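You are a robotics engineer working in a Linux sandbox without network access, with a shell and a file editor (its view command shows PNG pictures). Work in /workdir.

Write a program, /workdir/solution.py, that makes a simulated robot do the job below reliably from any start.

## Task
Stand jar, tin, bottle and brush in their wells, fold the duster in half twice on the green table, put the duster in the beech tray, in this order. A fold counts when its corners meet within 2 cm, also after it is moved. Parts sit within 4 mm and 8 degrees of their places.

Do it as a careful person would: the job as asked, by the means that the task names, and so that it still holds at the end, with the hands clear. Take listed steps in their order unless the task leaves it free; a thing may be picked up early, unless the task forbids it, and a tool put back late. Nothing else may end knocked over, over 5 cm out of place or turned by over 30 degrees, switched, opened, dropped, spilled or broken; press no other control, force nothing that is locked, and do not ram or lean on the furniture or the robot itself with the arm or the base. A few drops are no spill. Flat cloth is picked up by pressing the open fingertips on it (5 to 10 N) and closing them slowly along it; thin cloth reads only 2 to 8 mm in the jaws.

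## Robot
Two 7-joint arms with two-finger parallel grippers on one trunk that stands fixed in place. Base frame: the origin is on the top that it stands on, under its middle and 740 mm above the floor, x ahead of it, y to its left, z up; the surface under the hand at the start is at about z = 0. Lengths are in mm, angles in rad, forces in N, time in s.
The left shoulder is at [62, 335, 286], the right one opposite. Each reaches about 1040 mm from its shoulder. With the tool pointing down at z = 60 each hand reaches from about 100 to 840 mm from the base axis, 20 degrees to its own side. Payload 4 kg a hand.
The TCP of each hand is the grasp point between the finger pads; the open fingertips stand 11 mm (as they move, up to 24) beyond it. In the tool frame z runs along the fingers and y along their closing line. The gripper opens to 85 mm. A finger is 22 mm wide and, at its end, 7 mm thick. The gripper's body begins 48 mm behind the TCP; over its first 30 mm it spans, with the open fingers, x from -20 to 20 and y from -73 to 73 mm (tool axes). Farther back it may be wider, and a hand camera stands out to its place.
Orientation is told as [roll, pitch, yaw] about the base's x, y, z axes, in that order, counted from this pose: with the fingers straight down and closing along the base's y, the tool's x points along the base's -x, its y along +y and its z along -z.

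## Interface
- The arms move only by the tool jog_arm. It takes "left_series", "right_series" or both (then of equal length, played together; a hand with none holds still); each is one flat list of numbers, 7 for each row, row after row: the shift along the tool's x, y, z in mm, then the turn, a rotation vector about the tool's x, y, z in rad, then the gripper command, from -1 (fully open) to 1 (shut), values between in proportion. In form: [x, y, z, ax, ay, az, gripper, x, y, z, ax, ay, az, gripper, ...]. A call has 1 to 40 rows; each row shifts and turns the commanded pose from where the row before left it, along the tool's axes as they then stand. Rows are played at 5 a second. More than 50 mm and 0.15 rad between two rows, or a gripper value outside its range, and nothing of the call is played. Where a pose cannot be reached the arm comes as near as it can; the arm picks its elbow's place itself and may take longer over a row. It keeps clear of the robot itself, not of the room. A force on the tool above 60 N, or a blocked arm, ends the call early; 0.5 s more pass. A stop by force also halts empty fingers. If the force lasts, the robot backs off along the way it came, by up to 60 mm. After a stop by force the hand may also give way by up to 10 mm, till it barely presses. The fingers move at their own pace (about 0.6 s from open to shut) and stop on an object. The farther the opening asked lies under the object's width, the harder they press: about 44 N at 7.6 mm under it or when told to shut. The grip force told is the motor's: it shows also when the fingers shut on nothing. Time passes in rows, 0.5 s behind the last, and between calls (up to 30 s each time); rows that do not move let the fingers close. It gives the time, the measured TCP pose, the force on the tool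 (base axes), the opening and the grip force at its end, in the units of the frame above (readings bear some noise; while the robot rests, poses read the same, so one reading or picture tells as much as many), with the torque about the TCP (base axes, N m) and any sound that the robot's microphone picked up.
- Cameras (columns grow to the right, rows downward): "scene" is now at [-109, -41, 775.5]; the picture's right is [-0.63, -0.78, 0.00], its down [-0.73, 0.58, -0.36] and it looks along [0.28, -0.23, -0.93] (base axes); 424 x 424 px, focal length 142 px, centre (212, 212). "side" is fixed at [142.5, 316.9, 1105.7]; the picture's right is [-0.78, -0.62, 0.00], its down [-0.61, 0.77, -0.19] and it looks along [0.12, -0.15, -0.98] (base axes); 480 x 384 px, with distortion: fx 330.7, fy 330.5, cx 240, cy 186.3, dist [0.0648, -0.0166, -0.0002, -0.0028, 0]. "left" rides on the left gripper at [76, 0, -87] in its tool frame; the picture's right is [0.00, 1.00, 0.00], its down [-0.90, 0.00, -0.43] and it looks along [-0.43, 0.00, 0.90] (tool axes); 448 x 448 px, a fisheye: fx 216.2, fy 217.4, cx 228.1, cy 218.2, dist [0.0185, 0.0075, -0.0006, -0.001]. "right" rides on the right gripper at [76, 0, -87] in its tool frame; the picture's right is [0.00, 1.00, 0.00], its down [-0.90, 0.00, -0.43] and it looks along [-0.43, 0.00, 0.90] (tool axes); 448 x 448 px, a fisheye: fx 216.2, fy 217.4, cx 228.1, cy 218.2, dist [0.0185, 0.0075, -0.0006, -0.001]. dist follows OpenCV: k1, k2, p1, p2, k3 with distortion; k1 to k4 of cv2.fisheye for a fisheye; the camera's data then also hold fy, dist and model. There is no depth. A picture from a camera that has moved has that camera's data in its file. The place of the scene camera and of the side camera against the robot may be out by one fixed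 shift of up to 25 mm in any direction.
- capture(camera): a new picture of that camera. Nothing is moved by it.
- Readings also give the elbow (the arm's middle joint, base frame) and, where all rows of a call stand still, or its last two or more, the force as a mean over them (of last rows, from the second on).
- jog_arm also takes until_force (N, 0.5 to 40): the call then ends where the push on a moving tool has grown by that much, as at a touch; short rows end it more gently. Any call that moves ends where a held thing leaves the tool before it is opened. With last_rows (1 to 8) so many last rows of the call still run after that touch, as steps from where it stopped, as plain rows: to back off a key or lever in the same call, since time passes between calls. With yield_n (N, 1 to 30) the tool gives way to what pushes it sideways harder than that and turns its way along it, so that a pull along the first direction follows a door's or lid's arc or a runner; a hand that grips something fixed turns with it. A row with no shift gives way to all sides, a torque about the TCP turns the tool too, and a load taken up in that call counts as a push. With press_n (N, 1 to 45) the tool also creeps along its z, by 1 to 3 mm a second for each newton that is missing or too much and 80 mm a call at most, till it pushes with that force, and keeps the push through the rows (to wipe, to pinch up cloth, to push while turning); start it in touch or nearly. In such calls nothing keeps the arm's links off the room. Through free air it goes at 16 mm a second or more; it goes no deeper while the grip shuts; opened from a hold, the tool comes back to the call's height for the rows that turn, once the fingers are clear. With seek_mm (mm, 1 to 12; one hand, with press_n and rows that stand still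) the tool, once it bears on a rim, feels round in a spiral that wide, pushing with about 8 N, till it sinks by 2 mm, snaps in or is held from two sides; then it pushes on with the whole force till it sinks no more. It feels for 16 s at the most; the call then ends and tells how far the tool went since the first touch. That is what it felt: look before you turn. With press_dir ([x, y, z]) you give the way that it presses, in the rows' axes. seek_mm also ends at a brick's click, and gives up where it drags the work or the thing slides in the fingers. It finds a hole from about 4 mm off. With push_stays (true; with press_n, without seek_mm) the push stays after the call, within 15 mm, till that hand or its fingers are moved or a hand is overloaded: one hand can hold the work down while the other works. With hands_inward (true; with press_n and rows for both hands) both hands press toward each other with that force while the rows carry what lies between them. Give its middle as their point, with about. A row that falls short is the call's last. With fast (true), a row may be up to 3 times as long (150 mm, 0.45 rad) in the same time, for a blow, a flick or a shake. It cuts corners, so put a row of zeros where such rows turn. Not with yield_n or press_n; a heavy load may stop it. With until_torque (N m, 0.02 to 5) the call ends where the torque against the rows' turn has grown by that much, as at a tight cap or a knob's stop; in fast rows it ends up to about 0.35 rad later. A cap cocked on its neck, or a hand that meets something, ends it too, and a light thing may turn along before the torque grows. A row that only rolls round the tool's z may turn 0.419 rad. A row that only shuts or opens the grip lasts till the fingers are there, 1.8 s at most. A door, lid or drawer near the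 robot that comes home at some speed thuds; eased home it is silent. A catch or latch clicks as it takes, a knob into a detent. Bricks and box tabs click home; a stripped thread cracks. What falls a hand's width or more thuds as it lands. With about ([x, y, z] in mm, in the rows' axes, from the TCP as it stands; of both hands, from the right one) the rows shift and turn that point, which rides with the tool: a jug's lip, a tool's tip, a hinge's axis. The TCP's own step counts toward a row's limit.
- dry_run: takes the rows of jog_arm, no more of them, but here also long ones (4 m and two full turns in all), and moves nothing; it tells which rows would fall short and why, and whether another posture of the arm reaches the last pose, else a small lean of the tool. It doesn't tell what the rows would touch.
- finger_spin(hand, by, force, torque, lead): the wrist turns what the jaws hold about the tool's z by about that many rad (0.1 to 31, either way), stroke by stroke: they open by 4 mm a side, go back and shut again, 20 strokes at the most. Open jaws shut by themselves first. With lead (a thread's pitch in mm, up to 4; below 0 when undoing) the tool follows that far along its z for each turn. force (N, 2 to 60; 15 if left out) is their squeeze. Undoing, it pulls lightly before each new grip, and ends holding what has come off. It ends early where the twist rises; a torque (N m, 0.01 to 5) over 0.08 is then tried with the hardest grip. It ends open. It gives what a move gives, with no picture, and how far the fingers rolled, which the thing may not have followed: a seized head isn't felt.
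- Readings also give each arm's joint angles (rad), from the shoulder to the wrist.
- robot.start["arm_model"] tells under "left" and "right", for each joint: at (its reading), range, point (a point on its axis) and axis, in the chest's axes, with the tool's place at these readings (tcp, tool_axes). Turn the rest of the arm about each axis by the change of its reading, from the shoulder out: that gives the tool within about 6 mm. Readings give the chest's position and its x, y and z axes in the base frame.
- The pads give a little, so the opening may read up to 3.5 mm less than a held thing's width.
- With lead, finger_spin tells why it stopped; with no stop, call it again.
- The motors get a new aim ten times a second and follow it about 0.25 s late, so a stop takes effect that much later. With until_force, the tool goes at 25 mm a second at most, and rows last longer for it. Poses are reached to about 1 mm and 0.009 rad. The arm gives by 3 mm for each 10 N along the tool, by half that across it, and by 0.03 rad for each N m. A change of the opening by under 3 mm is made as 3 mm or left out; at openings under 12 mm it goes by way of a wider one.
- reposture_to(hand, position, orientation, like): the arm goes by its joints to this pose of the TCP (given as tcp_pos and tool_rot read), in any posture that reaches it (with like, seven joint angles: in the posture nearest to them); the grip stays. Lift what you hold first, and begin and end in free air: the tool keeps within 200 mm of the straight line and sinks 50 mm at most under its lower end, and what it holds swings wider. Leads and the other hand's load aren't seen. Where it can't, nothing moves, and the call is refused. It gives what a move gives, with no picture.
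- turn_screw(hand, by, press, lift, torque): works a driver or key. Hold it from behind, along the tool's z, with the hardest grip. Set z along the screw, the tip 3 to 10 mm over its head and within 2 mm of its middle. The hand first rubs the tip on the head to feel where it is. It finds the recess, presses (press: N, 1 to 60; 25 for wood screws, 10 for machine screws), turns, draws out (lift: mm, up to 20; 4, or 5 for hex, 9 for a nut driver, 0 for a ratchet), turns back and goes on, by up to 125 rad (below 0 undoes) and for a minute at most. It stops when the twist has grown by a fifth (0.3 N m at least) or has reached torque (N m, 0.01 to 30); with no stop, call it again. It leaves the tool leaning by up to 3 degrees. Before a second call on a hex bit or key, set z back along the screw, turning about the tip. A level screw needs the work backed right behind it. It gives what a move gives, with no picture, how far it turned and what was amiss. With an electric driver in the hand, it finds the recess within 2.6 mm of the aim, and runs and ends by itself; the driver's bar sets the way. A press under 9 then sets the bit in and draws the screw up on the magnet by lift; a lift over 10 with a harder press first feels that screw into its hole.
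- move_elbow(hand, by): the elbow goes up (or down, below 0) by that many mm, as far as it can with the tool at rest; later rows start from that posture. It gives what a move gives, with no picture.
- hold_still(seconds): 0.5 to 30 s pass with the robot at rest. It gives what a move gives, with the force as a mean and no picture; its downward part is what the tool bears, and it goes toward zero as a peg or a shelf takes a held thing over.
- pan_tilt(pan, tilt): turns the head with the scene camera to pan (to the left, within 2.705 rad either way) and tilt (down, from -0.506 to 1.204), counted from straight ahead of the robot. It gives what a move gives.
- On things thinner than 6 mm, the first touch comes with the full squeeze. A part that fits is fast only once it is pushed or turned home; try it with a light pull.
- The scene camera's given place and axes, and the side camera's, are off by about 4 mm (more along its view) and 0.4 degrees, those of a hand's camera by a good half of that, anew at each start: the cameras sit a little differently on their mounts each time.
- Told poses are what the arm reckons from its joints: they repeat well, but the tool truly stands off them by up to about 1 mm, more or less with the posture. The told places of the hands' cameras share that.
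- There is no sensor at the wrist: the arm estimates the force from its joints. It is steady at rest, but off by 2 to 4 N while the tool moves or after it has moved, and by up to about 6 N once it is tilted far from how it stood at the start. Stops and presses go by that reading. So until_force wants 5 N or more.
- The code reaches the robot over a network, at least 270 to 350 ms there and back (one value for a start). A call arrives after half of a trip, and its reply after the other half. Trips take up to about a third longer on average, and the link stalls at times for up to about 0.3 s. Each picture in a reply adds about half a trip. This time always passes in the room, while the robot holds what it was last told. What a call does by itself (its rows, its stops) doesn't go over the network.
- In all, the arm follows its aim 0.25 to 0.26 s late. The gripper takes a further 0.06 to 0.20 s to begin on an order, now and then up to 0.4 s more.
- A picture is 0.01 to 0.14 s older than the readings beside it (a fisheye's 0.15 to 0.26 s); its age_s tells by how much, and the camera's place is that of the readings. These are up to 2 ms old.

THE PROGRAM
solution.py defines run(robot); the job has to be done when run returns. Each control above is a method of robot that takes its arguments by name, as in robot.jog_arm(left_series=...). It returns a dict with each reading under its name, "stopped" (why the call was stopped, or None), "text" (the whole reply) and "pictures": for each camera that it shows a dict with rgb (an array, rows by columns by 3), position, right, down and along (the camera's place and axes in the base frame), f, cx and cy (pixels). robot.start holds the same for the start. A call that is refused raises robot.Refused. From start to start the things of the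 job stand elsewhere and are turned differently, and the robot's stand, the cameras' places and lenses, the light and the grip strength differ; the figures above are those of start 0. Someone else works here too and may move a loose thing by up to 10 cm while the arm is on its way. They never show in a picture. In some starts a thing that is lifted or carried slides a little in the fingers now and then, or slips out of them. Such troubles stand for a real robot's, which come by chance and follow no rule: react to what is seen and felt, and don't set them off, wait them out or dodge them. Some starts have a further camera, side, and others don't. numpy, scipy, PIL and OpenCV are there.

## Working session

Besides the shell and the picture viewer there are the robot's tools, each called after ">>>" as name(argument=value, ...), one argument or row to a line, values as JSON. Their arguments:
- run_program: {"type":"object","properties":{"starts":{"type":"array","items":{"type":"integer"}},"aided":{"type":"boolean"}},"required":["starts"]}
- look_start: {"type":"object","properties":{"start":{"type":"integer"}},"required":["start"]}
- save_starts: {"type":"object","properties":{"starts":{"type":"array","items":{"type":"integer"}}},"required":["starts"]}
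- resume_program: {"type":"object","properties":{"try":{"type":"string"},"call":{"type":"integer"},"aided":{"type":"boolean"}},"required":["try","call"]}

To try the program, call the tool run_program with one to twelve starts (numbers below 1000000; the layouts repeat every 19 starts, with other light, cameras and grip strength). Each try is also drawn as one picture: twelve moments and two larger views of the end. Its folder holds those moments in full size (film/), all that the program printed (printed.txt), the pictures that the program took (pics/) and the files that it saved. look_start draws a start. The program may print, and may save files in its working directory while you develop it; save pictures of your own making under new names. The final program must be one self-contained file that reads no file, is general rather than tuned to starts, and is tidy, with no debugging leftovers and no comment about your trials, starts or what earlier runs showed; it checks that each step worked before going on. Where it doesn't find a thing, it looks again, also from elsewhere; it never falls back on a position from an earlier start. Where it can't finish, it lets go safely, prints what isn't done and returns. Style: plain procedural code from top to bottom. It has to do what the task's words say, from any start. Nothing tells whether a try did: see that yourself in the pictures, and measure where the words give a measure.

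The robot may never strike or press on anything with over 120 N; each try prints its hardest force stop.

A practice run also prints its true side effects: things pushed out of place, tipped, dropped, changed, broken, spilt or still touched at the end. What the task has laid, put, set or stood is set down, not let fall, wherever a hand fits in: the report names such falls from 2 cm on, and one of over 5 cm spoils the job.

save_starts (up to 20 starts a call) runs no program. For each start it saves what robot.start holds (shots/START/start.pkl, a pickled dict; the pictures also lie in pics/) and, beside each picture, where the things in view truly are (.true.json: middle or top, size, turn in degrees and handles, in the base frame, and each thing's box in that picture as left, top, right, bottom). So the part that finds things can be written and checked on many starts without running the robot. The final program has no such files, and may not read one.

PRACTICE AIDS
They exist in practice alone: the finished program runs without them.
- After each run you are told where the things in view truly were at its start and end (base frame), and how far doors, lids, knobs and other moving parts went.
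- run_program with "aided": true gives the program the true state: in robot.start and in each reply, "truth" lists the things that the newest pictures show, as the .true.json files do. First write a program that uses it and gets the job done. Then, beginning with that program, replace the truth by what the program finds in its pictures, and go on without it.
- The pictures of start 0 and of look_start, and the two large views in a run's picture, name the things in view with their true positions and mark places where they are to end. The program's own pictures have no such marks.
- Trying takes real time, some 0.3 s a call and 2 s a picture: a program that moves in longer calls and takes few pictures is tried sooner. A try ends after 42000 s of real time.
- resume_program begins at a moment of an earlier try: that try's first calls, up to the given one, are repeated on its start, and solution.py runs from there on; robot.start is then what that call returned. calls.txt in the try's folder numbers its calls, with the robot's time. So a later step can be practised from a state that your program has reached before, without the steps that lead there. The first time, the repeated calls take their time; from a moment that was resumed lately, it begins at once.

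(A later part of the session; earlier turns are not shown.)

```bash
cd /workdir; cat src/e_survey.py
```

```text
# ---------------------------------------------------------------- the table and what stands on it

TABLE_SIZE, TABLE_BORDER = (1400.0, 800.0), 25.0
HOLDER_SIZE, HOLDER_TOP, WELL_FLOOR = (205.0, 68.0), 28.0, 8.0
BOARD_SIZE, BOARD_TOP = (210.0, 100.0), 8.0
TRAY_SIZE, TRAY_TOP, TRAY_FLOOR = (205.0, 205.0), 26.0, 4.0

# The four things from foot to top, as bands: (height at its start, at its end, radius at its start, at its end, colour).
BANDS = {"jar": [(0, 41, 23, 23, "pale"), (41, 54, 22, 22, "black")],
         "tin": [(0, 19, 19, 19, "yellow"), (19, 43, 19, 19, "pale"), (43, 60, 19, 19, "yellow"), (60, 69, 18, 18, "pale")],
         "bottle": [(0, 18, 15, 15, "amber"), (18, 46, 15, 15, "pale"), (46, 56, 15, 15, "amber"),
                    (56, 68, 15, 8, "amber"), (68, 84, 9, 9, "black")],
         "brush": [(0, 52, 11, 11, "red"), (52, 63, 9, 9, None), (63, 84, 9, 12, "pale"), (84, 90, 12, 10, "pale")]}
RADIUS = {name: bands[0][2] for name, bands in BANDS.items()}
HEIGHT = {name: bands[-1][1] for name, bands in BANDS.items()}
WELL_AT = {"jar": -69.9, "tin": -14.7, "bottle": 33.8, "brush": 77.2}


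def find_table(views):
    """Fit the table's felt into the views."""
    length, width = np.array(TABLE_SIZE) - 2 * TABLE_BORDER
    points = grid((0, 0), 1300, 10)
    felt, wood = seen_from_above(views, points, "felt", "wood")
    score, middle, angle = best_match([felt - wood], points, lambda a, b: [inside(a, b, length, width, 10)],
                                      790, np.radians(np.arange(0, 180, 1.5)))
    if score < 0.3:
        raise Trouble("the green table is not in view")
    scene["table"] = middle, angle, *TABLE_SIZE


def keep_box(name, match, size, height, least):
    score, middle, angle = match
    if score < least:
        raise Trouble(f"the {name} is not in view")
    scene["solids"][name] = (at_height(middle), angle, *size), height


def move_holder(middle, angle):
    """Note the holder's place, and that of the things in it."""
    filled = [name for name in BANDS if in_well(name)]
    scene["solids"]["holder"] = (at_height(middle), angle, *HOLDER_SIZE), HOLDER_TOP
    for name in filled:
        keep_item(name, well_of(name), UP)


def find_holder(views, middle, half):
    """Find the holder: a wooden bar with four dark wells, with felt round it."""
    def areas(along, beside):
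        wells = sum(np.clip((RADIUS[name] - np.hypot(along - at, beside)) / 3 + 0.5, 0, 1) for name, at in WELL_AT.items())
        top = inside(along, beside, *HOLDER_SIZE)
        return top - wells, wells, inside(along, beside, *np.add(HOLDER_SIZE, 30)) - top

    points = grid(middle, half, 3, HOLDER_TOP)
    felt, wood, dark = seen_from_above(views, points, "felt", "wood", "dark")
    filled = any(in_well(name) for name in BANDS)
    angles = scene["solids"]["holder"][0][1] + np.radians(np.arange(-40, 41, 4)) if filled else np.radians(np.arange(0, 360, 4))
    score, middle, angle = best_match([wood * (1 - dark), dark * (1 - felt), felt], points, areas, 130, angles)
    if score < (0.4 if filled else 0.5):
        raise Trouble("the holder is not in view")
    move_holder(middle, angle)


def find_board(views, middle, half):
    """Find the board: a pale top with a narrow wooden rim."""
    def areas(along, beside):
        top, whole = inside(along, beside, *np.subtract(BOARD_SIZE, 10)), inside(along, beside, *BOARD_SIZE)
        return top, whole - top, inside(along, beside, *np.add(BOARD_SIZE, 24)) - whole

    points = grid(middle, half, 3, BOARD_TOP)
    felt, wood, pale = seen_from_above(views, points, "felt", "wood", "pale")
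    match = best_match([pale - felt, wood, felt], points, areas, 135, np.radians(np.arange(0, 180, 3)))
    keep_box("board", match, BOARD_SIZE, BOARD_TOP, 0.4)


def find_tray(views, middle, half):
    """Find the tray: a square of light wood with felt round it."""
    def areas(along, beside):
        whole = inside(along, beside, *TRAY_SIZE)
        return whole, inside(along, beside, *np.add(TRAY_SIZE, 24)) - whole

    points = grid(middle, half, 3, TRAY_TOP - 6)
    felt, wood, pale, dark = seen_from_above(views, points, "felt", "wood", "pale", "dark")
    match = best_match([np.minimum(wood + pale, 1) * (1 - dark) - felt, felt], points, areas, 165, np.radians(np.arange(0, 90, 2)))
    keep_box("tray", match, TRAY_SIZE, TRAY_TOP, 0.55)


def largest_part(mask):
    labels, count = ndimage.label(mask)
    return labels == 1 + np.argmax(np.bincount(labels.ravel(), minlength=count + 2)[1:])


def find_duster(views, middle, half):
    """Find the box that holds the duster: the largest blue patch on the table."""
    points = grid(middle, half, 5, 15)
    blue = (seen_from_above(views, points, "blue")[0] > 0.5) & (box_distance(points, scene["table"]) < 0)
    blue = largest_part(ndimage.binary_closing(blue & (feet_gap(points) > 5), iterations=3))
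    if blue.sum() < 200:
        raise Trouble("the duster is not in view")
    centre, size, degrees = cv2.minAreaRect(points[blue][:, :2].astype(np.float32))
    scene["solids"]["duster"] = (at_height(centre), math.radians(degrees), *size), 80.0


def well_of(name):
    middle, angle = scene["solids"]["holder"][0][:2]
    return at_height(middle + heading(angle) * WELL_AT[name], WELL_FLOOR)


def fit_holder(view, reach=8.0, rise=False):
    """Fit the holder's rim and its empty wells to a close view. Gives the contrast, the middle of its top and its angle."""
    box = scene["solids"]["holder"][0]
    edges = [circle_edges(at_height(well_of(name), HOLDER_TOP), UP, RADIUS[name] + 1) for name in BANDS if not in_well(name)]
    middle = at_height(box[0], HOLDER_TOP)
    contrast, shift, angle = snap(view, np.concatenate(edges + [box_edges(box, HOLDER_TOP)]), middle, reach, reach / 130, rise)
    return contrast, middle + shift, box[1] + angle


def ground(points, margin=0.0):
    """The height of what a thing would rest on at these points, leaving the wells aside."""
    under = [box_distance(points, scene["solids"][name][0]) < margin for name in ("holder", "board", "tray")]
    return np.select(under, [HOLDER_TOP, BOARD_TOP, TRAY_FLOOR], 0.0)


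def lying_foot(name, middles, axis):
    """The middle of the thing's foot when it lies along the axis with its middle over these points."""
    under = [ground(middles + axis * s * HEIGHT[name]) for s in (-0.35, 0, 0.35)]
    return at_height(middles, np.maximum(under[1], (under[0] + under[2]) / 2) + RADIUS[name]) - axis * HEIGHT[name] / 2


def in_well(name):
    return name in scene and scene[name][1][2] > 0.9 and norm((scene[name][0] - well_of(name))[:2]) < 7


def keep_item(name, foot, axis):
    """Note where a thing stands or lies: the middle of its foot, and the way to its top."""
    scene[name] = foot, axis
    width, lying = 2 * RADIUS[name], axis[2] < 0.5
    box = foot + axis * HEIGHT[name] / 2, angle_of(axis), HEIGHT[name] if lying else width, width
    scene["solids"][name] = box, foot[2] + (RADIUS[name] if lying else HEIGHT[name])


def item_scores(name, views, feet, axis):
    """How well (0 to 1) the views show the thing's colours on it and not beside it, were its foot at these places."""
    bands = [band for band in BANDS[name] if band[4]]
    totals, weights = ({band[4]: 0.0 for band in bands} for _ in range(2))
    top, top_radius = feet + axis * HEIGHT[name], bands[-1][3]
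    for view in views:
        way = view["position"] - (feet + top) / 2
        along = unit(way) @ axis
        toward = unit(unit(way) - axis * along[:, None])
        side = np.cross(axis, toward)
        spokes = np.array([toward + side, toward * 1.4, toward - side]) / 1.4
        beyond = top + 7 * axis - toward * (top_radius + 5) * along[:, None]
        patches = [([top + spokes * top_radius * s for s in (-0.7, 0.7)],
                    [beyond, top + side * (top_radius + 6), top - side * (top_radius + 6)],
                    bands[-1][4], np.maximum(along, 0) ** 2)]
        for low, high, wide, narrow, colour in bands:
            on = [feet + axis * (low + (high - low) * s) + spokes * (wide + (narrow - wide) * s) for s in (0.25, 0.75)]
            off = [feet + axis * (low + high) / 2 + side * (wide + 6) * s for s in (-1, 1)] + [beyond] * (high == HEIGHT[name])
            patches.append((on, off, colour, (1 - along ** 2) * (high - low) / 20))
        for on, off, colour, size in patches:
            on = np.concatenate(on)
            pixels = project(view, on)
            weight = sample(view["free"], pixels) * size * (400 / norm(way)) ** 4
            weight *= (on[..., 2] > HOLDER_TOP) | (box_distance(on, scene["solids"]["holder"][0]) > 0)
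            spill = sample(view[colour], project(view, off)).mean(0)
            totals[colour] += np.sum(sample(view[colour], pixels) * weight, 0) * (1 - 0.6 * spill)
            weights[colour] += np.sum(weight, 0)
    return np.prod([totals[colour] / (weights[colour] + 0.2) + 0.01 for colour in totals], 0) ** (1 / len(totals))


def find_item(name, views, middle, half):
    """Find one of the four things, standing or lying."""
    points = grid(middle, half, 4).reshape(-1, 3)
    points = points[(box_distance(points, scene["table"]) < 10) & (feet_gap(points) > 15)]
    for other in BANDS:
        if other != name and other in scene:
            points = points[box_distance(points, scene["solids"][other][0]) > 0]
    feet = at_height(points, np.where(norm((points - well_of(name))[:, :2]) < 12, WELL_FLOOR, ground(points, 6.0)))
    scores = item_scores(name, views, feet, UP)
    best = scores.max(), feet[np.argmax(scores)], UP
    middles = feet + UP * RADIUS[name]
    likely = np.prod(seen_from_above(views, middles, *{band[4] for band in BANDS[name] if band[4]}, spread=7), 0)
    middles = middles[np.argsort(-likely)[:600]]
    for axis in heading(np.radians(np.arange(0, 360, 10))):
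        feet = lying_foot(name, middles, axis)
        scores = item_scores(name, views, feet, axis)
        if scores.max() > best[0]:
            best = scores.max(), feet[np.argmax(scores)], axis
    if best[0] < 0.3:
        raise Trouble(f"the {name} is not in view")
    keep_item(name, *best[1:])
    return best[0]


def fit_item(name, view, reach=8.0):
    """Fit the thing's outline and bands to a close view. Gives the contrast, its foot and its axis."""
    foot, axis = scene[name]
    heights, radii = np.array([[band[:2], band[2:4]] for band in BANDS[name]], float).transpose(1, 0, 2).reshape(2, -1)
    middle = foot + axis * HEIGHT[name] / 2
    edges = [circle_edges(foot + axis * z, axis, r) for z, r in sorted(set(zip(heights, radii)))]
    side = np.cross(axis, unit(middle - view["position"]))
    if norm(side) > 0.35:
        edges += [[(foot + axis * z + sign * unit(side) * np.interp(z, heights, radii), axis)
                   for z in np.arange(2, HEIGHT[name], 3)] for sign in (-1, 1)]
    edges = np.concatenate(edges)
    sight = edges[:, :1] + unit(view["position"] - edges[:, :1]) * np.arange(2, 100, 2)[:, None] - foot
    hidden = norm(np.cross(sight, axis)) < np.interp(sight @ axis, heights, radii, left=0, right=0) - 0.3
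    sunk = (edges[:, 0, 2] < HOLDER_TOP) & (box_distance(edges[:, 0], scene["solids"]["holder"][0]) < 0)
    contrast, shift, angle = snap(view, edges[~hidden.any(1) & ~sunk], middle, reach, 0.25 * (axis[2] < 0.5))
    axis = turn(UP * angle) @ axis
    return contrast, middle + shift - axis * HEIGHT[name] / 2, axis


def sweep_table():
    """Pictures of all of the table that the hands can reach."""
    views = []
    for hand in HANDS:
        outermost = to_polar(hand, scene["park"][hand])[0]
        for bearing in np.linspace(-SIDE[hand] * 0.9, min(1.3, abs(outermost)) * SIDE[hand], 3):
            pose = from_polar(hand, [bearing, 370, 400, -0.15, 0, 0])
            if box_distance(pose[0], scene["table"]) < 60:
                go(hand, pose, opening=85.0)
                views.append(capture(hand))
    return views


def survey():
    """Find everything on the table."""
    views = sweep_table()
    middle = scene["table"][0]
    for find in (find_holder, find_board, find_tray, find_duster):
        find(views, middle, 750)
    board = scene["solids"]["board"][0][0]
    for hand in HANDS[::-1]:
        views.append(look_at(board + UP * 30, 320, slant=0.55, side=angle_of(SHOULDER[hand] - board)))
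    loose = [name for name in ("tin", "brush", "jar", "bottle") if not in_well(name)]
    for name in loose:
        scene.pop(name, None)
    for name in loose:
        find_item(name, views, middle, 750)
        scene[name, "views"] = views


def begin(robot):
    """Take in the state at the start and bring both arms to their parks."""
    arm.clear()
    scene.clear()
    arm["robot"], scene["solids"] = robot, {}
    note(robot.start)
    for hand in HANDS:
        arm[hand, "opening"], arm[hand, "load"] = 85.0, NO_LOAD
    find_table([make_view(picture, camera) for camera, picture in robot.start["pictures"].items() if camera != "side"])
    choose_parks()
    for hand in sorted(HANDS, key=lambda h: -SIDE[h] * pose_of(h)[0][1]):
        reposture(hand, scene["park"][hand])
```

```bash
cd /workdir; cat src/f_items.py
```

```text
# ---------------------------------------------------------------- jar, tin, bottle and brush

UPRIGHT = turn(np.arange(24)[:, None] * np.pi / 12 * UP)


def look_at_holder(hand, spin=None):
    """Look straight down on the holder and fit it. Gives the view, the middle of its top and its angle."""
    for _ in range(3):
        middle = at_height(scene["solids"]["holder"][0][0], HOLDER_TOP)
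        view = look_at(middle, 240, [hand], spin=spin)
        contrast, found, angle = fit_holder(view, rise=True)
        print("holder", round(contrast, 2), (found - middle).round(1))  # DEBUG
        if contrast > 0.9 and abs(found[2] - HOLDER_TOP) < 12:
            move_holder(found, angle)
            return view, found, angle
        find_holder([view], middle, 270)
    raise Trouble("the holder cannot be made out")


def calibrate(hand):
    """Find how the hand's camera sits on its mount, from two opposite views of the holder."""
    if (hand, "mount") in scene:
        return
    looks = [look_at_holder(hand, spin) for spin in (-1.4, 1.4)]
    terms = [np.c_[view["tool"], -np.eye(3, 2)] for view, _, _ in looks] + [0.05 * np.eye(3, 5)]
    targets = [UP * HOLDER_TOP - found for _, found, _ in looks] + [np.zeros(3)]
    solution = np.linalg.lstsq(np.concatenate(terms), np.concatenate(targets), rcond=None)[0]
    print("mount", hand, solution.round(1))  # DEBUG
    if norm(solution[:3]) > 12:
        raise Trouble("the two views of the holder do not agree")
    scene[hand, "mount"] = solution[:3]
    move_holder(solution[3:], looks[0][2] + wrap(looks[1][2] - looks[0][2]) / 2)


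def item_hull(name, grip):
    """Points round the thing in the tool's frame, when it is held with this grip."""
    points = [circle_edges(UP * z, UP, RADIUS[name])[::3, 0] for z in (0, HEIGHT[name] / 2, HEIGHT[name])]
    return (np.concatenate(points) - grip[0]) @ grip[1]


def lying_frames(axes, sign):
    """The frames of a lying thing: x up or down, z toward its top."""
    return np.stack([sign * UP + 0 * axes, sign * np.cross(axes, UP), axes], -1)


def grips_of(name, leans):
    """Ways to take the thing as it is: the tool's pose in the thing's own frame, the frames it may count in, a cost."""
    axis, radius = scene[name][1], RADIUS[name]
    if axis[2] > 0.5:
        return [(tip_pose(UP * (27 + 11 * abs(pitch)), tool_axes(0.0, (pitch, 0, 0)), 2 * radius), UPRIGHT, 2 * abs(pitch))
                for pitch in (0.0, -0.2, 0.2, -0.4, 0.4)]
    return [(tip_pose(np.array([-sign * (radius - spare - 11 * math.sin(abs(lean))), 0, 0.43 * HEIGHT[name]]),
                      tool_axes(0.0, (sign * (np.pi / 2 - lean), 0, 0)), 2 * radius),
             lying_frames(axis[None], sign), 0.3 * abs(lean - np.mean(leans)) + (spare - 3) / 10)
            for sign in (-1, 1) for lean in leans for spare in (3, 8, 11) if spare + 5 * abs(lean) < radius]


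def grip_pose(foot, frames, grip):
    return foot + frames @ grip[0], frames @ grip[1]


def grip_cost(hand, name, poses, opening):
    """How hard it is to stand at these poses round the thing with the fingers this far open."""
    points = in_base(poses, hand_hull(opening))
    spin = wrap(facing_of(poses[1]) - angle_of(poses[0] - SHOULDER[hand]))
    return (pose_cost(hand, poses) + tight(things_gap(points, (name, "board", "holder")), 3, 16) + 0.02 * spin ** 2
            + tight(things_gap(points, set(scene["solids"]) - {"board", "holder"}), 0.5, 3)
            + tight(points[..., 16:, 2].min(-1), 5, 15))


def free_spots(name):
    """Places on the felt with room round them, from which a hand can take the thing on to its well."""
    spots = grid(scene[name][0], 400, 40).reshape(-1, 3)
    spots = spots[(things_gap(spots[:, None], (name,)) > 80) & (box_distance(spots, scene["table"]) < -90) & (feet_gap(spots) > 110)]
    costs = []
    for hand in HANDS:
        ends = np.concatenate([spots, well_of(name)[None]]) + UP * 50
        cost = pose_cost(hand, (ends, tool_axes(angle_of(ends - SHOULDER[hand]))))
        costs.append(cost[:-1] + cost[-1])
    costs = np.min(costs, 0) + norm(spots - scene[name][0]) / 1500
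    return [(spots[index], costs[index]) for index in np.argsort(costs)[:25]]


def plan_move(name, hands, goals, lying=False):
    """The easiest way to take the thing and stand or lay it on one of the goals (place, cost)."""
    best = {"cost": np.inf}
    for hand in hands:
        for grip, frames, extra in grips_of(name, np.arange(-0.4, 0.41, 0.2) if lying else np.arange(0.4, 1.11, 0.1)):
            takes = grip_pose(scene[name][0], frames, grip)
            take_costs = grip_cost(hand, name, takes, 2 * RADIUS[name] + 22) + extra + 0.1 * ((hand, "mount") not in scene)
            take = np.argmin(take_costs)
            for place, place_cost in goals:
                if take_costs[take] + place_cost >= best["cost"]:
                    break
                foot, ends = place, UPRIGHT
                if lying:
                    axis = across(unit(at_height(place - SHOULDER[hand]))) * SIDE[hand]
                    foot, ends = lying_foot(name, place, axis), lying_frames(axis[None], frames[0, 2, 0])
                put_costs = grip_cost(hand, name, grip_pose(foot, ends, grip), 2 * RADIUS[name] + 14)
                if take_costs[take] + place_cost + put_costs.min() < best["cost"]:
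                    best = dict(cost=take_costs[take] + place_cost + put_costs.min(), hand=hand, grip=grip, foot=foot,
                                take=(takes[0][take], takes[1][take]), frame=ends[np.argmin(put_costs)])
    return best


def plan_for(name, hands=HANDS):
    """Into the well if that can be done; else upright onto the felt; else laid so that it can be set upright next."""
    standing = scene[name][1][2] > 0.5
    plans = [dict(plan_move(name, hands, [(well_of(name), 0.0)]), to_well=True)] if standing else []
    if not standing or plans[0]["cost"] > 1:
        plans.append(plan_move(name, hands, [(spot, cost + standing) for spot, cost in free_spots(name)]))
    if not standing and plans[0]["cost"] > 1.2:
        plans.append(plan_move(name, hands, [(spot, cost + 1) for spot, cost in free_spots(name)], lying=True))
    return min(plans, key=lambda option: option["cost"])


def nudge_item(name, hand):
    """Push a lying thing along its axis, with shut fingers, until there is room round it."""
    foot, axis = scene[name]
    middle, options = foot + axis * HEIGHT[name] / 2, []
    for way, aside, length in itertools.product((axis, -axis), (-5, 0, 5), range(30, 181, 15)):
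        first = at_height(middle - way * (HEIGHT[name] / 2 + 18) + across(way) * aside, BOARD_TOP + 4)
        tips = first + way * np.linspace(0, length + 18, 10)[:, None]
        end = middle + way * (length + np.linspace(-0.5, 0.5, 5)[:, None] * HEIGHT[name])
        room = min(things_gap(at_height(end, HOLDER_TOP / 2), (name,)), feet_gap(end).min() - 60, -box_distance(end, scene["table"]).max())
        for quarter in range(4):
            poses = tip_pose(tips, tool_axes(np.full(len(tips), angle_of(way) + quarter * np.pi / 2)), 8.0)
            cost = grip_cost(hand, name, poses, 8.0).max() + tight(room - RADIUS[name], 15, 30) + length / 300 + abs(aside) / 50
            options.append((cost, list(zip(*poses))))
    cost, poses = min(options, key=lambda option: option[0])
    print("nudge", name, round(cost, 2), poses[0][0].round(), poses[-1][0].round())  # DEBUG
    if cost > 4 or axis[2] > 0.5:
        raise Trouble(f"no hand can get at the {name}")
    go(hand, shifted(poses[0], UP * 90), opening=8.0)
    if move(hand, poses[0], until_force=8):
        move(hand, poses[-1], until_force=8)
    move(hand, shifted(pose_of(hand), UP * 110))
    scene["surveyed"] = False


def look_at_item(name, hand):
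    """Look straight down on the thing and note exactly where it is."""
    foot, axis = scene[name]
    middle = foot + axis * HEIGHT[name] / 2
    view = look_at(at_height(middle, scene["solids"][name][1]), 210, [hand])
    score = find_item(name, scene[name, "views"] + [view], middle, 24)
    contrast, foot, axis = fit_item(name, view)
    print("top", name, round(score, 2), round(contrast, 2), (foot + axis * HEIGHT[name] / 2).round(1), axis.round(2))  # DEBUG
    if contrast < 0.4:
        raise Trouble(f"the {name} is not where it was")
    keep_item(name, foot, axis)


def pick_item(name, plan):
    """Take the thing, after a last look at it from between the fingers."""
    hand, take, width = plan["hand"], plan["take"], 2 * RADIUS[name]
    standing = scene[name][1][2] > 0.5
    go(hand, shifted(take, -take[1][:, 2] * (HEIGHT[name] - 10 if standing else 60)), opening=min(width + 36, 85.0))
    view = capture(hand)
    contrast, foot, axis = fit_item(name, view)
    score = item_scores(name, [view], foot[None], axis)[0]
    print("near", name, round(score, 2), round(contrast, 2), (foot - scene[name][0]).round(1))  # DEBUG
    if contrast + score < 1.1 or norm(foot - scene[name][0]) > (6.5 if standing else 10):
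        raise Trouble(f"the {name} is not where it was")
    if not move(hand, take, opening=width + 22, until_force=8):
        if norm(pose_of(hand)[0] - take[0]) > 7:
            raise Trouble(f"the fingers met something on their way to the {name}")
        move(hand, shifted(pose_of(hand), UP * 2))
    set_opening(hand, width - 8, 3)
    print("held", name, opening_of(hand), arm["readings"][hand + "_finger_force"])  # DEBUG
    if abs(opening_of(hand) - width + 1) > 4:
        raise Trouble(f"the {name} is not in the fingers")
    arm[hand, "load"] = item_hull(name, plan["grip"])
    del scene["solids"][name], scene[name]


def check_hold(name, hand):
    if opening_of(hand) < 2 * RADIUS[name] - 5.5:
        raise Trouble(f"the {name} has slipped out of the fingers")


def foot_height(plan):
    """How high the foot of the held thing is."""
    position, axes = pose_of(plan["hand"])
    return (position - axes @ plan["grip"][1].T @ plan["grip"][0])[2]


def release_item(name, hand, foot, axis):
    """Let go of the thing and rise clear of it."""
    set_opening(hand, 2 * RADIUS[name] + 14, 2)
    arm[hand, "load"] = NO_LOAD
    keep_item(name, foot, axis)
    move(hand, shifted(pose_of(hand), UP * HEIGHT[name]))


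def set_on_felt(name, plan):
    hand, put = plan["hand"], grip_pose(plan["foot"], plan["frame"], plan["grip"])
    go(hand, shifted(put, UP * 25), lowest=put[0][2] + 25)
    check_hold(name, hand)
    move(hand, shifted(put, -UP * 6), until_force=5)
    print("stood", round(foot_height(plan), 1))  # DEBUG
    release_item(name, hand, plan["foot"], plan["frame"][:, 2])


def stand_in_well(name, plan):
    """Lower the held thing into its well, feeling for the well if it meets the rim."""
    hand = plan["hand"]
    for attempt in range(4):
        if attempt:
            look_at_holder(hand)
        frames = turn(UP * scene["solids"]["holder"][0][1]) @ UPRIGHT
        puts = grip_pose(well_of(name), frames, plan["grip"])
        inward = unit(at_height(scene["solids"]["holder"][0][0] - well_of(name)))
        frame = frames[np.argmin(grip_cost(hand, name, puts, 2 * RADIUS[name] + 14) - 0.15 * frames[..., 0] @ inward)]
        over = shifted(grip_pose(well_of(name), frame, plan["grip"]), UP * 42)
        go(hand, over, lowest=over[0][2])
        check_hold(name, hand)
        contrast, middle, _ = fit_holder(capture(hand), 4.0)
        shift = norm((middle - scene["solids"]["holder"][0][0])[:2])
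        print("over", name, round(contrast, 2), (middle - scene["solids"]["holder"][0][0]).round(1))  # DEBUG
        if contrast < 0.6 or shift > 3:
            continue
        move(hand, shifted(over, -UP * 48), until_force=7)
        height = foot_height(plan)
        print("down", round(height, 1), arm["readings"][hand + "_contact_force"])  # DEBUG
        if height > HOLDER_TOP - 5:
            move(hand, *[pose_of(hand)] * 3, press_n=10, seek_mm=5, press_dir=(-UP @ pose_of(hand)[1]).tolist())
            print("seek", round(foot_height(plan), 1), arm["readings"][hand + "_contact_force"])  # DEBUG
        elif height > WELL_FLOOR + 2:
            move(hand, shifted(pose_of(hand), UP * (WELL_FLOOR - 4 - height)), until_force=10)
        check_hold(name, hand)
        if foot_height(plan) < max(HOLDER_TOP - 10, height - 12):
            release_item(name, hand, well_of(name), UP)
            return
        move(hand, over)
    raise Trouble(f"the {name} does not go into its well")


def check_well(name, hand):
    """Look whether the thing stands in its well."""
    view = look_at_holder(hand)[0]
    contrast, foot, _ = fit_item(name, view)
    print("well", name, round(contrast, 2), (foot - well_of(name)).round(1))  # DEBUG
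    if contrast < 0.4 or norm(foot - well_of(name)) > 6.5:
        del scene[name]
        raise Trouble(f"the {name} is not seen in its well")


def move_item(name):
    """Take the thing one step on: into its well, upright onto the felt, or out of a tight place."""
    hand = plan_for(name)["hand"]
    calibrate(hand)
    look_at_item(name, hand)
    plan = plan_for(name, [hand])
    print("plan", name, hand, round(plan["cost"], 2), plan.get("to_well"), lean_of(plan["take"][1]).round(2))  # DEBUG
    if plan["cost"] > 4:
        nudge_item(name, hand)
    elif plan.get("to_well"):
        pick_item(name, plan)
        stand_in_well(name, plan)
        check_well(name, hand)
    else:
        pick_item(name, plan)
        set_on_felt(name, plan)
        scene[name, "views"] = [look_at(scene["solids"][name][0][0], 280, [hand], slant=0.55)]


def free_hands():
    """Set down what the hands hold, open them and lift them clear."""
    for hand in HANDS:
        if arm[hand, "opening"] < 50 and opening_of(hand) > 0.5:
            if len(arm[hand, "load"]) and opening_of(hand) > arm[hand, "opening"] + 2.5:
                points = in_base(pose_of(hand), np.concatenate([arm[hand, "load"], hand_hull(60)]))
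                shifts = grid((0, 0), 160, 20).reshape(-1, 3)
                lowered = points - UP * points[:, 2].min() + shifts[:, None]
                clear = (things_gap(lowered) > 10) & (box_distance(lowered[:, 0], scene["table"]) < -50)
                move(hand, shifted(pose_of(hand), UP * max(0, 110 - points[:, 2].min())))
                move(hand, shifted(pose_of(hand), shifts[np.argmin(norm(shifts) + 1000 * ~clear)]))
            move(hand, shifted(pose_of(hand), -UP * max(pose_of(hand)[0][2] - 24, 0)), until_force=6)
        arm[hand, "load"] = NO_LOAD
        if arm[hand, "opening"] < 85:
            set_opening(hand, min(opening_of(hand) + 20, 85.0), 2)
        if pose_of(hand)[0][2] < 150:
            move(hand, (at_height(pose_of(hand)[0], 160), pose_of(hand)[1]))


def stand_in_wells():
    """Stand the four things in their wells, in their order."""
    failures = 0
    for _ in range(24):
        try:
            if not scene.get("surveyed"):
                survey()
                scene["surveyed"] = True
            waiting = [name for name in BANDS if not in_well(name)]
            if not waiting:
                return
            move_item(waiting[0])
        except Trouble as trouble:
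            failures, scene["surveyed"] = failures + 1, False
            print(f"Looking again: {trouble}.")
            free_hands()
            if failures > 8:
                break
    raise Trouble("not all four things could be stood in their wells")
```

```bash
cd /workdir; cat src/g_duster_sight.py src/h_duster_moves.py
```

```text
# ---------------------------------------------------------------- seeing the duster

# The duster is a square with a white stripe along each edge; near each corner two stripes cross.
DUSTER, HEM = 310.0, 22.0
CROSSES_APART = DUSTER - 2 * HEM
STRIPE_ANGLES = np.radians(np.arange(0, 180, 5))


def slid(image, offset):
    """The image of a 2 mm grid, read at this offset from each of its points."""
    matrix = np.float32([[1, 0, offset[1] / 2], [0, 1, offset[0] / 2]])
    return cv2.warpAffine(image, matrix, image.shape[::-1], flags=cv2.INTER_LINEAR | cv2.WARP_INVERSE_MAP)


def read_at(sight, image, points):
    """The values of one of the sight's images at these points."""
    return sample(image, (np.asarray(points) - sight["points"][0, 0])[..., 1::-1] / 2)


def stripes_of(rgb, blue):
    """For each direction, how surely each point lies on a white stripe with blue cloth beside it."""
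    red = np.log(rgb[..., 0] + 6)
    warmth = red - np.log(rgb[..., 2] + 6)
    maps = []
    for way in heading(STRIPE_ANGLES):
        lines = [sum(slid(image, way * s) for s in (-4, 0, 4)) / 3 for image in (red, warmth, blue)]
        reds, warmths, blues = ([slid(line, across(way) * s) for s in (-10, 10)] for line in lines)
        maps.append(np.clip((lines[0] - np.maximum(*reds)) / 0.3, 0, 1) * np.maximum(*blues)
                    * np.clip((lines[1] - np.minimum(*warmths) - 0.1) / 0.2, 0, 1) * above(-lines[1], -0.25, 0.05))
    return np.array(maps, np.float32)


def follow_stripe(sight, point, angle):
    """Points along the stripe from this point on, in this direction, 4 mm apart."""
    turns, asides = (a.ravel() for a in np.meshgrid(np.radians([0, -5, 5, -10, 10, -15, 15]), [0, -1, 1]))
    points, last_seen = [point], 0
    while len(points) - last_seen < 6 and len(points) < 85:
        ways = heading(angle + turns)
        steps = points[-1] + 4 * ways + across(ways) * asides[:, None]
        row, column = np.clip((steps - sight["points"][0, 0])[:, :2].T / 2, 0, len(sight["points"]) - 1)
        layer = np.round((angle + turns) / STRIPE_ANGLES[1]) % len(STRIPE_ANGLES)
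        scores = ndimage.map_coordinates(sight["stripes"], [layer, row, column], order=1)
        best = np.argmax(scores - 0.6 * np.abs(turns) - 0.03 * np.abs(asides)) if scores.max() > 0.3 else 0
        points.append(steps[best])
        angle += turns[best] / 2
        if scores[best] > 0.3:
            last_seen = len(points) - 1
    return points[:last_seen + 1]


def traces_of(sight):
    """The visible pieces of stripe, longest first, each as a row of points 4 mm apart."""
    strength = cv2.blur(sight["stripes"].max(0), (3, 3)) * ndimage.binary_dilation(sight["mask"], iterations=3)
    traces = []
    while strength.max() > 0.5 and len(traces) < 30:
        index = np.unravel_index(np.argmax(strength), strength.shape)
        angle = np.angle(np.sum(sight["stripes"][(slice(None), *index)] ** 2 * np.exp(2j * STRIPE_ANGLES))) / 2
        point = at_height(sight["points"][index])
        traces.append(np.array(follow_stripe(sight, point, angle + np.pi)[::-1] + follow_stripe(sight, point, angle)[1:]))
        for near in traces[-1]:
            cv2.circle(strength, tuple(int(v) for v in np.round((near - sight["points"][0, 0])[1::-1] / 2)), 4, 0, -1)
    return sorted(traces, key=len, reverse=True)


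def crosses_of(sight):
    """The corners that lie open, best first: (score, the cross's place, the two directions of its long arms)."""
    stripes, count = sight["stripes"], len(STRIPE_ANGLES)
    arms = []
    for index, way in enumerate(heading(np.r_[STRIPE_ANGLES, STRIPE_ANGLES + np.pi])):
        exact = stripes[index % count]
        loose = ndimage.maximum_filter(np.max([stripes[(index + turn_by) % count] for turn_by in (-2, 0, 2)], 0), 3)
        long_arm = (slid(loose, way * 30) + slid(loose, way * 44)) / 2
        arms.append((slid(exact, way * -14) + 0.02) * (slid(exact, way * 14) + 0.02) * (0.15 + 0.85 * long_arm)
                    * (1 - 0.8 * slid(exact, way * -36)))
    scores = np.array([(arms[index] * arms[(index + count // 2) % (2 * count)]) ** 0.25 for index in range(2 * count)])
    best, turns = scores.max(0) * sight["mask"], scores.argmax(0)
    crosses = []
    while best.max() > 0.5 and len(crosses) < 5:
        index = np.unravel_index(np.argmax(best), best.shape)
        distance = norm(sight["points"] - sight["points"][index])
        weights = np.maximum(best - 0.6 * best[index], 0) * (distance < 7)
        way = heading(turns[index] * np.pi / count)
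        crosses.append((float(best[index]), at_height(np.tensordot(weights, sight["points"], 2) / weights.sum()),
                        np.array([way, across(way)])))
        best = best * (distance > 18)
    return crosses


def read_duster(view, middle, z=3.0):
    """What a view shows of the duster: its outline, its stripes and its open corners."""
    points = grid(middle, 320, 2, z)
    pixels = project(view, points)
    seen = sample(view["free"], pixels) > 0.9
    blue = (sample(view["blue"], pixels) * (seen & (box_distance(points, scene["table"]) < 80))).astype(np.float32)
    sight = {"points": points, "view": view, "stripes": stripes_of(sample(view["rgb"], pixels), blue)}
    disc = cv2.getStructuringElement(cv2.MORPH_ELLIPSE, (9, 9))
    mask = cv2.morphologyEx(cv2.medianBlur((blue > 0.5).astype(np.uint8), 3), cv2.MORPH_CLOSE, disc)
    sight["mask"] = mask = ndimage.binary_fill_holes(largest_part(mask))
    sight["area"] = 4.0 * mask.sum() / DUSTER ** 2
    if sight["area"] < 0.05:
        raise Trouble("the duster is not where it was")
    sight["whole"] = seen[ndimage.binary_dilation(mask, iterations=3)].all() and not (mask[[0, -1]].any() or mask[:, [0, -1]].any())
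    sight["outline"] = at_height(points[mask & ~ndimage.binary_erosion(mask)])
    centre, size, degrees = cv2.minAreaRect(sight["outline"][:, :2].astype(np.float32))
    sight["box"] = at_height(centre), math.radians(degrees), *size
    sight["crosses"], sight["traces"] = crosses_of(sight), traces_of(sight)
    return sight


def look_at_duster(distance=400.0):
    """Look straight down on all of the duster."""
    for _ in range(3):
        middle = scene["solids"]["duster"][0][0]
        sight = read_duster(look_at(middle, distance, [hand for hand in HANDS if (hand, "mount") in scene]), middle)
        scene["solids"]["duster"] = sight["box"], 60.0
        if sight["whole"]:
            break
        distance += 40
    report(sight)  # DEBUG
    return sight


def extent(sight, start, way, breadth=30.0):
    """How far the duster reaches from a point along a direction."""
    lines = start + across(way) * np.linspace(-breadth / 2, breadth / 2, 7)[:, None, None] + way * np.arange(0.5, 330)[:, None]
    return read_at(sight, sight["mask"].astype(np.float32), lines).sum(-1).mean()


# ---------------------------------------------------------------- handling the duster

PINCH_OPENING = 38.0
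LEANS = np.arange(-1.2, 1.21, 0.1)
# The way of the fingertips when hanging cloth is laid down: the share of the run still to go, and of the hanging length.
LAY_CURVE = np.array([(1.0, 1.15), (0.88, 1.03), (0.61, 0.83), (0.33, 0.47), (0.1, 0.17), (0.0, 0.0)])


def reaching(hand, tips, facing, lean, way):
    """The poses with shut fingertips at `tips` that lean by `lean`, and along `way` as far as reach demands."""
    leans = lean[..., None, :] + way[..., None, :] * LEANS[:, None]
    costs = (strain(hand, tip_pose(tips[..., None, :], tool_axes(facing[..., None], leans))) + 0.4 * LEANS ** 2
             + 9 * (norm(leans) > 0.72 + tips[..., 2:] / 600))
    return tip_pose(tips, tool_axes(facing, lean + way * LEANS[np.argmin(costs, -1)][..., None]))


def holding(hand, tips, facing, lean=np.zeros(3)):
    """The poses that hold cloth at `tips`."""
    return reaching(hand, tips, facing, lean, unit(at_height(tips - SHOULDER[hand])))


def pinching(hand, tips, facing, lean=np.zeros(3)):
    """The poses that pinch cloth under `tips`: they lean only so that both fingertips stay level."""
    return reaching(hand, at_height(tips, ground(tips)), facing, lean, heading(facing))


def hand_cost(hand, poses):
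    """How hard these poses are for one arm near the cloth; from 1 on they should not be tried."""
    points = in_base(poses, hand_hull(PINCH_OPENING)[::3])
    return (strain(hand, poses) + tight(room_gap(hand, poses), 10, 50) + 0.3 * norm(lean_of(poses[1])) ** 2
            + tight(things_gap(points, ("duster", "board")), 8, 30)
            + tight(things_gap(points, set(scene["solids"]) - {"board"}), -1, 2))


def pair_cost(poses):
    """How hard these poses are for both arms together."""
    return (np.maximum(*(hand_cost(hand, poses[hand]) for hand in HANDS))
            + tight(arm_gap("left", poses["left"], poses["right"]), 0, 50))


def reach_cost(hand, points):
    """A rough and quick measure of how hard it is for a hand to work at these points."""
    offset = at_height(points - SHOULDER[hand])
    return tight(norm(offset), 170, 330) + tight(-norm(offset), -860, -620) + tight(SIDE[hand] * angle_of(offset), -1.55, -1.2)


def lying_cost(points):
    """How bad it is for cloth to lie at these points."""
    tall = things_gap(at_height(points, 5.0)[..., None, :], ("duster", "board"))
    costs = (tight(tall, 0, 35) + tight(feet_gap(points), -5, 30) + 0.5 * tight(-box_distance(points, scene["table"]), -15, 35)
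             + 0.4 * np.minimum(tight(box_distance(points, scene["solids"]["board"][0]), -10, 20), 1.5))
    return costs.max(-1) + costs.mean(-1)


def lanes(length, width, hands):
    """Free lanes in reach of the hands: the middles of their front ends, their directions and their costs."""
    ends = grid(scene["table"][0], 750, 20).reshape(-1, 3)
    ends = ends[(ends[:, 0] > 60) & (lying_cost(ends[:, None]) < 2) & (np.max([reach_cost(hand, ends) for hand in hands], 0) < 1.5)]
    back, aside = (a.ravel()[:, None] for a in np.meshgrid(np.linspace(-HEM, length, 9), np.linspace(-width / 2, width / 2, 7)))
    ways = heading(np.arange(36) * np.pi / 18)
    costs = np.array([lying_cost(ends[:, None] - way * back + across(way) * aside) for way in ways])
    return np.broadcast_to(ends, costs.shape + (3,)), np.broadcast_to(ways[:, None], costs.shape + (3,)), costs


def best_lanes(ends, ways, costs, each):
    """Keep the cheapest few lanes of each direction."""
    chosen = np.arange(len(costs))[:, None], np.argsort(costs, 1)[:, :each]
    good = costs[chosen] < costs.min() + 3
    return ends[chosen][good], ways[chosen][good], costs[chosen][good]


def laying_tips(ends, ways, hang, run):
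    """The stations of the fingertips on the lanes."""
    return at_height(ends[..., None, :] - ways[..., None, :] * run * LAY_CURVE[:, :1], np.maximum(hang * LAY_CURVE[:, 1], 11.0))


def tips_of(pose):
    return pose[0] + pose[1][..., 2] * tip_length(0.0)


def pinch(poses, depth):
    """Press the open fingertips on the cloth at these poses, and shut them slowly."""
    def at(hand, height, opening):
        axes = poses[hand][1]
        return tip_pose(tips_of(poses[hand]) + UP * (height + 11 * abs(axes[2, 0])), axes, opening)

    hands = list(poses)
    if len(hands) == 1:
        park(OTHER[hands[0]])
    else:
        hands.sort(key=lambda hand: -arm_gap(hand, at(hand, 90, PINCH_OPENING), pose_of(OTHER[hand])))
        if arm_gap(hands[0], at(hands[0], 90, PINCH_OPENING), pose_of(hands[1])) < 100:
            park(hands[1])
    for hand in hands:
        travel(hand, at(hand, 90, PINCH_OPENING), opening=PINCH_OPENING)
        raise_elbow(hand, 80)
    jog({hand: [at(hand, 30, PINCH_OPENING)] for hand in hands})
    levels = dict.fromkeys(hands, -depth)
    if not jog({hand: [at(hand, -depth, PINCH_OPENING)] for hand in hands}, pressing=True, until_force=16):
        for hand in hands:
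            move(hand, at(hand, -depth, PINCH_OPENING), until_force=6)
            levels[hand] = max(pose_of(hand)[0][2] - at(hand, 0, PINCH_OPENING)[0][2] - 2, -depth)
    print("pressed", levels, [arm["readings"][hand + "_contact_force"] for hand in hands])  # DEBUG
    shares = (1.0, 0.7, 0.4, 0.0, 0.0, 0.0)
    jog({hand: [at(hand, levels[hand] + 0.6 * depth * (1 - share), PINCH_OPENING * share) for share in shares] for hand in hands},
        {hand: [PINCH_OPENING * share for share in shares] for hand in hands}, pressing=True)
    print("shut", [(opening_of(hand), arm["readings"][hand + "_contact_force"][2]) for hand in hands])  # DEBUG
    jog({hand: [at(hand, levels[hand] + height, 0.0) for height in (4, 8, 25)] for hand in hands})
    print("lifted", [opening_of(hand) for hand in hands])  # DEBUG
    check_pinch(hands)


def check_pinch(hands):
    for hand in hands:
        if opening_of(hand) < 0.5:
            raise Trouble(f"the duster is not in the {hand} hand")


def carry(paths, step):
    """Take the cloth through the hands' poses."""
    if not jog({hand: list(zip(*path)) for hand, path in paths.items()}, step=step):
        print("carry", arm["readings"]["stopped"])  # DEBUG
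        if arm["readings"]["stopped"] or max(norm(pose_of(hand)[0] - path[0][-1]) for hand, path in paths.items()) > 40:
            raise Trouble(f"the duster could not be carried: {arm['readings']['stopped'] or 'out of reach'}")
    check_pinch(paths)


def let_go(hands, middle):
    """Open the fingers and draw them out of the cloth, whose middle is now about here."""
    for hand in hands:
        arm[hand, "opening"] = 30.0
    jog({hand: [shifted(pose_of(hand), UP * height) for height in (0, 0, 2, 25, 60, 100)] for hand in hands})
    scene["solids"]["duster"] = (at_height(middle), 0.0, 250.0, 250.0), 60.0


def hang_and_lay(point, facings):
    """Lift the duster with one hand until it hangs, and draw it out on the table where both hands reach it."""
    hang = 1.33 * DUSTER
    options = []
    for hand in HANDS:
        takes = pinching(hand, np.tile(point, (len(facings), 1)), facings)
        take_costs = hand_cost(hand, takes) + 0.03 * wrap(facings - angle_of(point - SHOULDER[hand])) ** 2
        take = np.argmin(take_costs)
        if take_costs[take] > 3:
            continue
        ends, ways, costs = lanes(hang + 20, 190, [hand])
        waists = [ends - ways * 0.6 * hang + across(ways) * aside for aside in (-100, 100)]
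        costs = costs + sum(reach_cost(each, waist) for each in HANDS for waist in waists) / 2
        ends, ways, costs = best_lanes(ends, ways, costs + reach_cost(hand, ends) + reach_cost(hand, ends - ways * hang), 4)
        tips = laying_tips(ends, ways, hang, hang + 90)
        for quarter in range(4):
            facing = angle_of(ways)[:, None] + quarter * np.pi / 2
            paths = holding(hand, tips, facing + 0 * tips[..., 0])
            spins = wrap(facing - angle_of(tips - SHOULDER[hand]))
            total = costs + take_costs[take] + np.max(hand_cost(hand, paths) + 0.03 * spins ** 2, -1)
            best = np.argmin(total)
            options.append((total[best], hand, (takes[0][take], takes[1][take]), (paths[0][best], paths[1][best]),
                            ends[best] - ways[best] * hang / 2))
    if not options:
        raise Trouble("no hand can get at the duster")
    cost, hand, take, path, middle = min(options, key=lambda option: option[0])
    print("hang", hand, round(cost, 2), point.round(), "->", tips_of(path)[[0, -1]].round().tolist())  # DEBUG
    pinch({hand: take}, 1.0)
    heights = np.linspace(80, hang + 130, 6)
    inward = np.linspace(point, scene["solids"]["duster"][0][0], 6)
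    carry({hand: holding(hand, at_height(inward, heights), np.full(6, facing_of(take[1])))}, 40)
    over = holding(hand, at_height(tips_of(path)[0], heights[-1]), np.array(facing_of(path[1][0])))
    travel(hand, over, lowest=min(over[0][2], pose_of(hand)[0][2]), step=40)
    check_pinch([hand])
    carry({hand: path}, 30)
    let_go([hand], middle)


def pair_takes(points, inwards, apart):
    """The ways to pinch at two points, with the fingers across the directions `inwards`.

    Each is: its cost, the index of the left hand's point, the hands' half turns, and their poses.
    """
    takes = []
    for first, half_turns in itertools.product((0, 1), itertools.product((0, np.pi), repeat=2)):
        poses = {hand: pinching(hand, points[index], angle_of(inwards[index]) + half_turn, -apart * inwards[index])
                 for hand, index, half_turn in zip(HANDS, (first, 1 - first), half_turns)}
        takes.append((pair_cost(poses), first, half_turns, poses))
    return takes


def line_cost(middles, ways, span, apart):
    """How hard it is to pinch at both ends of these lines."""
    points = middles - ways * span / 2, middles + ways * span / 2
    return np.min([take[0] for take in pair_takes(points, (ways, -ways), apart)], 0)


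def plan_pair(points, inwards, body, span, hang, run, apart, next_cost):
    """Plan to lift the cloth at two points, stretch it to `span` and lay it on a lane.

    If `body` is given, the cloth lies to that side of the points and is to trail on that side.
    """
    takes = sorted(pair_takes(points, inwards, apart), key=lambda take: take[0])
    best = {"cost": np.inf}
    if takes[0][0] > 3:
        return best
    ends, ways, costs = lanes(max(0.88 * run, hang), span + 2 * HEM, HANDS)
    for back in (0, 0.88 * run):
        sides = [ends - ways * back + across(ways) * sign * span / 2 for sign in (1, -1)]
        costs = costs + np.minimum(*(reach_cost("left", a) + reach_cost("right", b) for a, b in (sides, sides[::-1]))) / 2
    ends, ways, costs = best_lanes(ends, ways, costs + norm(ends - np.mean(points, 0)) / 3000, 4)
    costs = costs + next_cost(ends, ways)
    lay = laying_tips(ends, ways, hang, run)
    for take_cost, first, half_turns, poses in takes[:4]:
        line = unit(points[first] - points[1 - first])
        for sign in (1, -1) if body is None else (np.sign(across(line) @ body),):
            if take_cost + costs.min() > best["cost"]:
                break
            top = at_height(np.mean(points, 0) + (0 if body is None else unit(body) * hang / 3), lay[0, 0, 2])
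            shares = np.linspace(0, 1, 6)[:-1, None]
            arch = UP * 90 * (norm(lay[:, :1] - top) > 250)[..., None] * (shares > 0)
            middles = np.concatenate([top + (lay[:, :1] - top) * shares + arch, lay], 1)
            swings = wrap(angle_of(across(ways) * sign) - angle_of(line))[:, None] * np.r_[shares[:, 0], np.ones(len(LAY_CURVE))]
            lines = heading(angle_of(line) + swings)
            paths = {hand: holding(hand, middles + lines * SIDE[hand] * span / 2, angle_of(-lines * SIDE[hand]) + half_turn,
                                   lines * SIDE[hand] * apart) for hand, half_turn in zip(HANDS, half_turns)}
            hem = (middles - UP * hang)[:, :5, None] + lines[:, :5, None] * np.linspace(-0.6, 0.6, 7)[:, None] * span
            total = (take_cost + costs + pair_cost(paths).max(-1) + 0.05 * np.abs(swings[:, -1])
                     + np.max(tight(things_gap(hem, ("duster", "board", "tray")), 0, 25) + tight(feet_gap(hem).min(-1), -10, 30), -1))
            index = np.argmin(total)
            if total[index] < best["cost"]:
                best = dict(cost=total[index], take=poses, middle=ends[index] - ways[index] * hang / 2, way=ways[index],
                            paths={hand: (path[0][index], path[1][index]) for hand, path in paths.items()})
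    return best


def lift_and_lay(plan, depth):
    """Pinch with both hands, lift the cloth until it hangs, and lay it on its lane."""
    print("pair", round(plan["cost"], 2), [tips_of(plan["take"][hand]).round().tolist() for hand in HANDS], "->",  # DEBUG
          [tips_of(plan["paths"][hand])[-1].round().tolist() for hand in HANDS], plan["way"].round(2))  # DEBUG
    pinch(plan["take"], depth)
    carry({hand: (path[0][:6], path[1][:6]) for hand, path in plan["paths"].items()}, 30)
    carry({hand: (path[0][6:], path[1][6:]) for hand, path in plan["paths"].items()}, 22)
    let_go(HANDS, plan["middle"])
```

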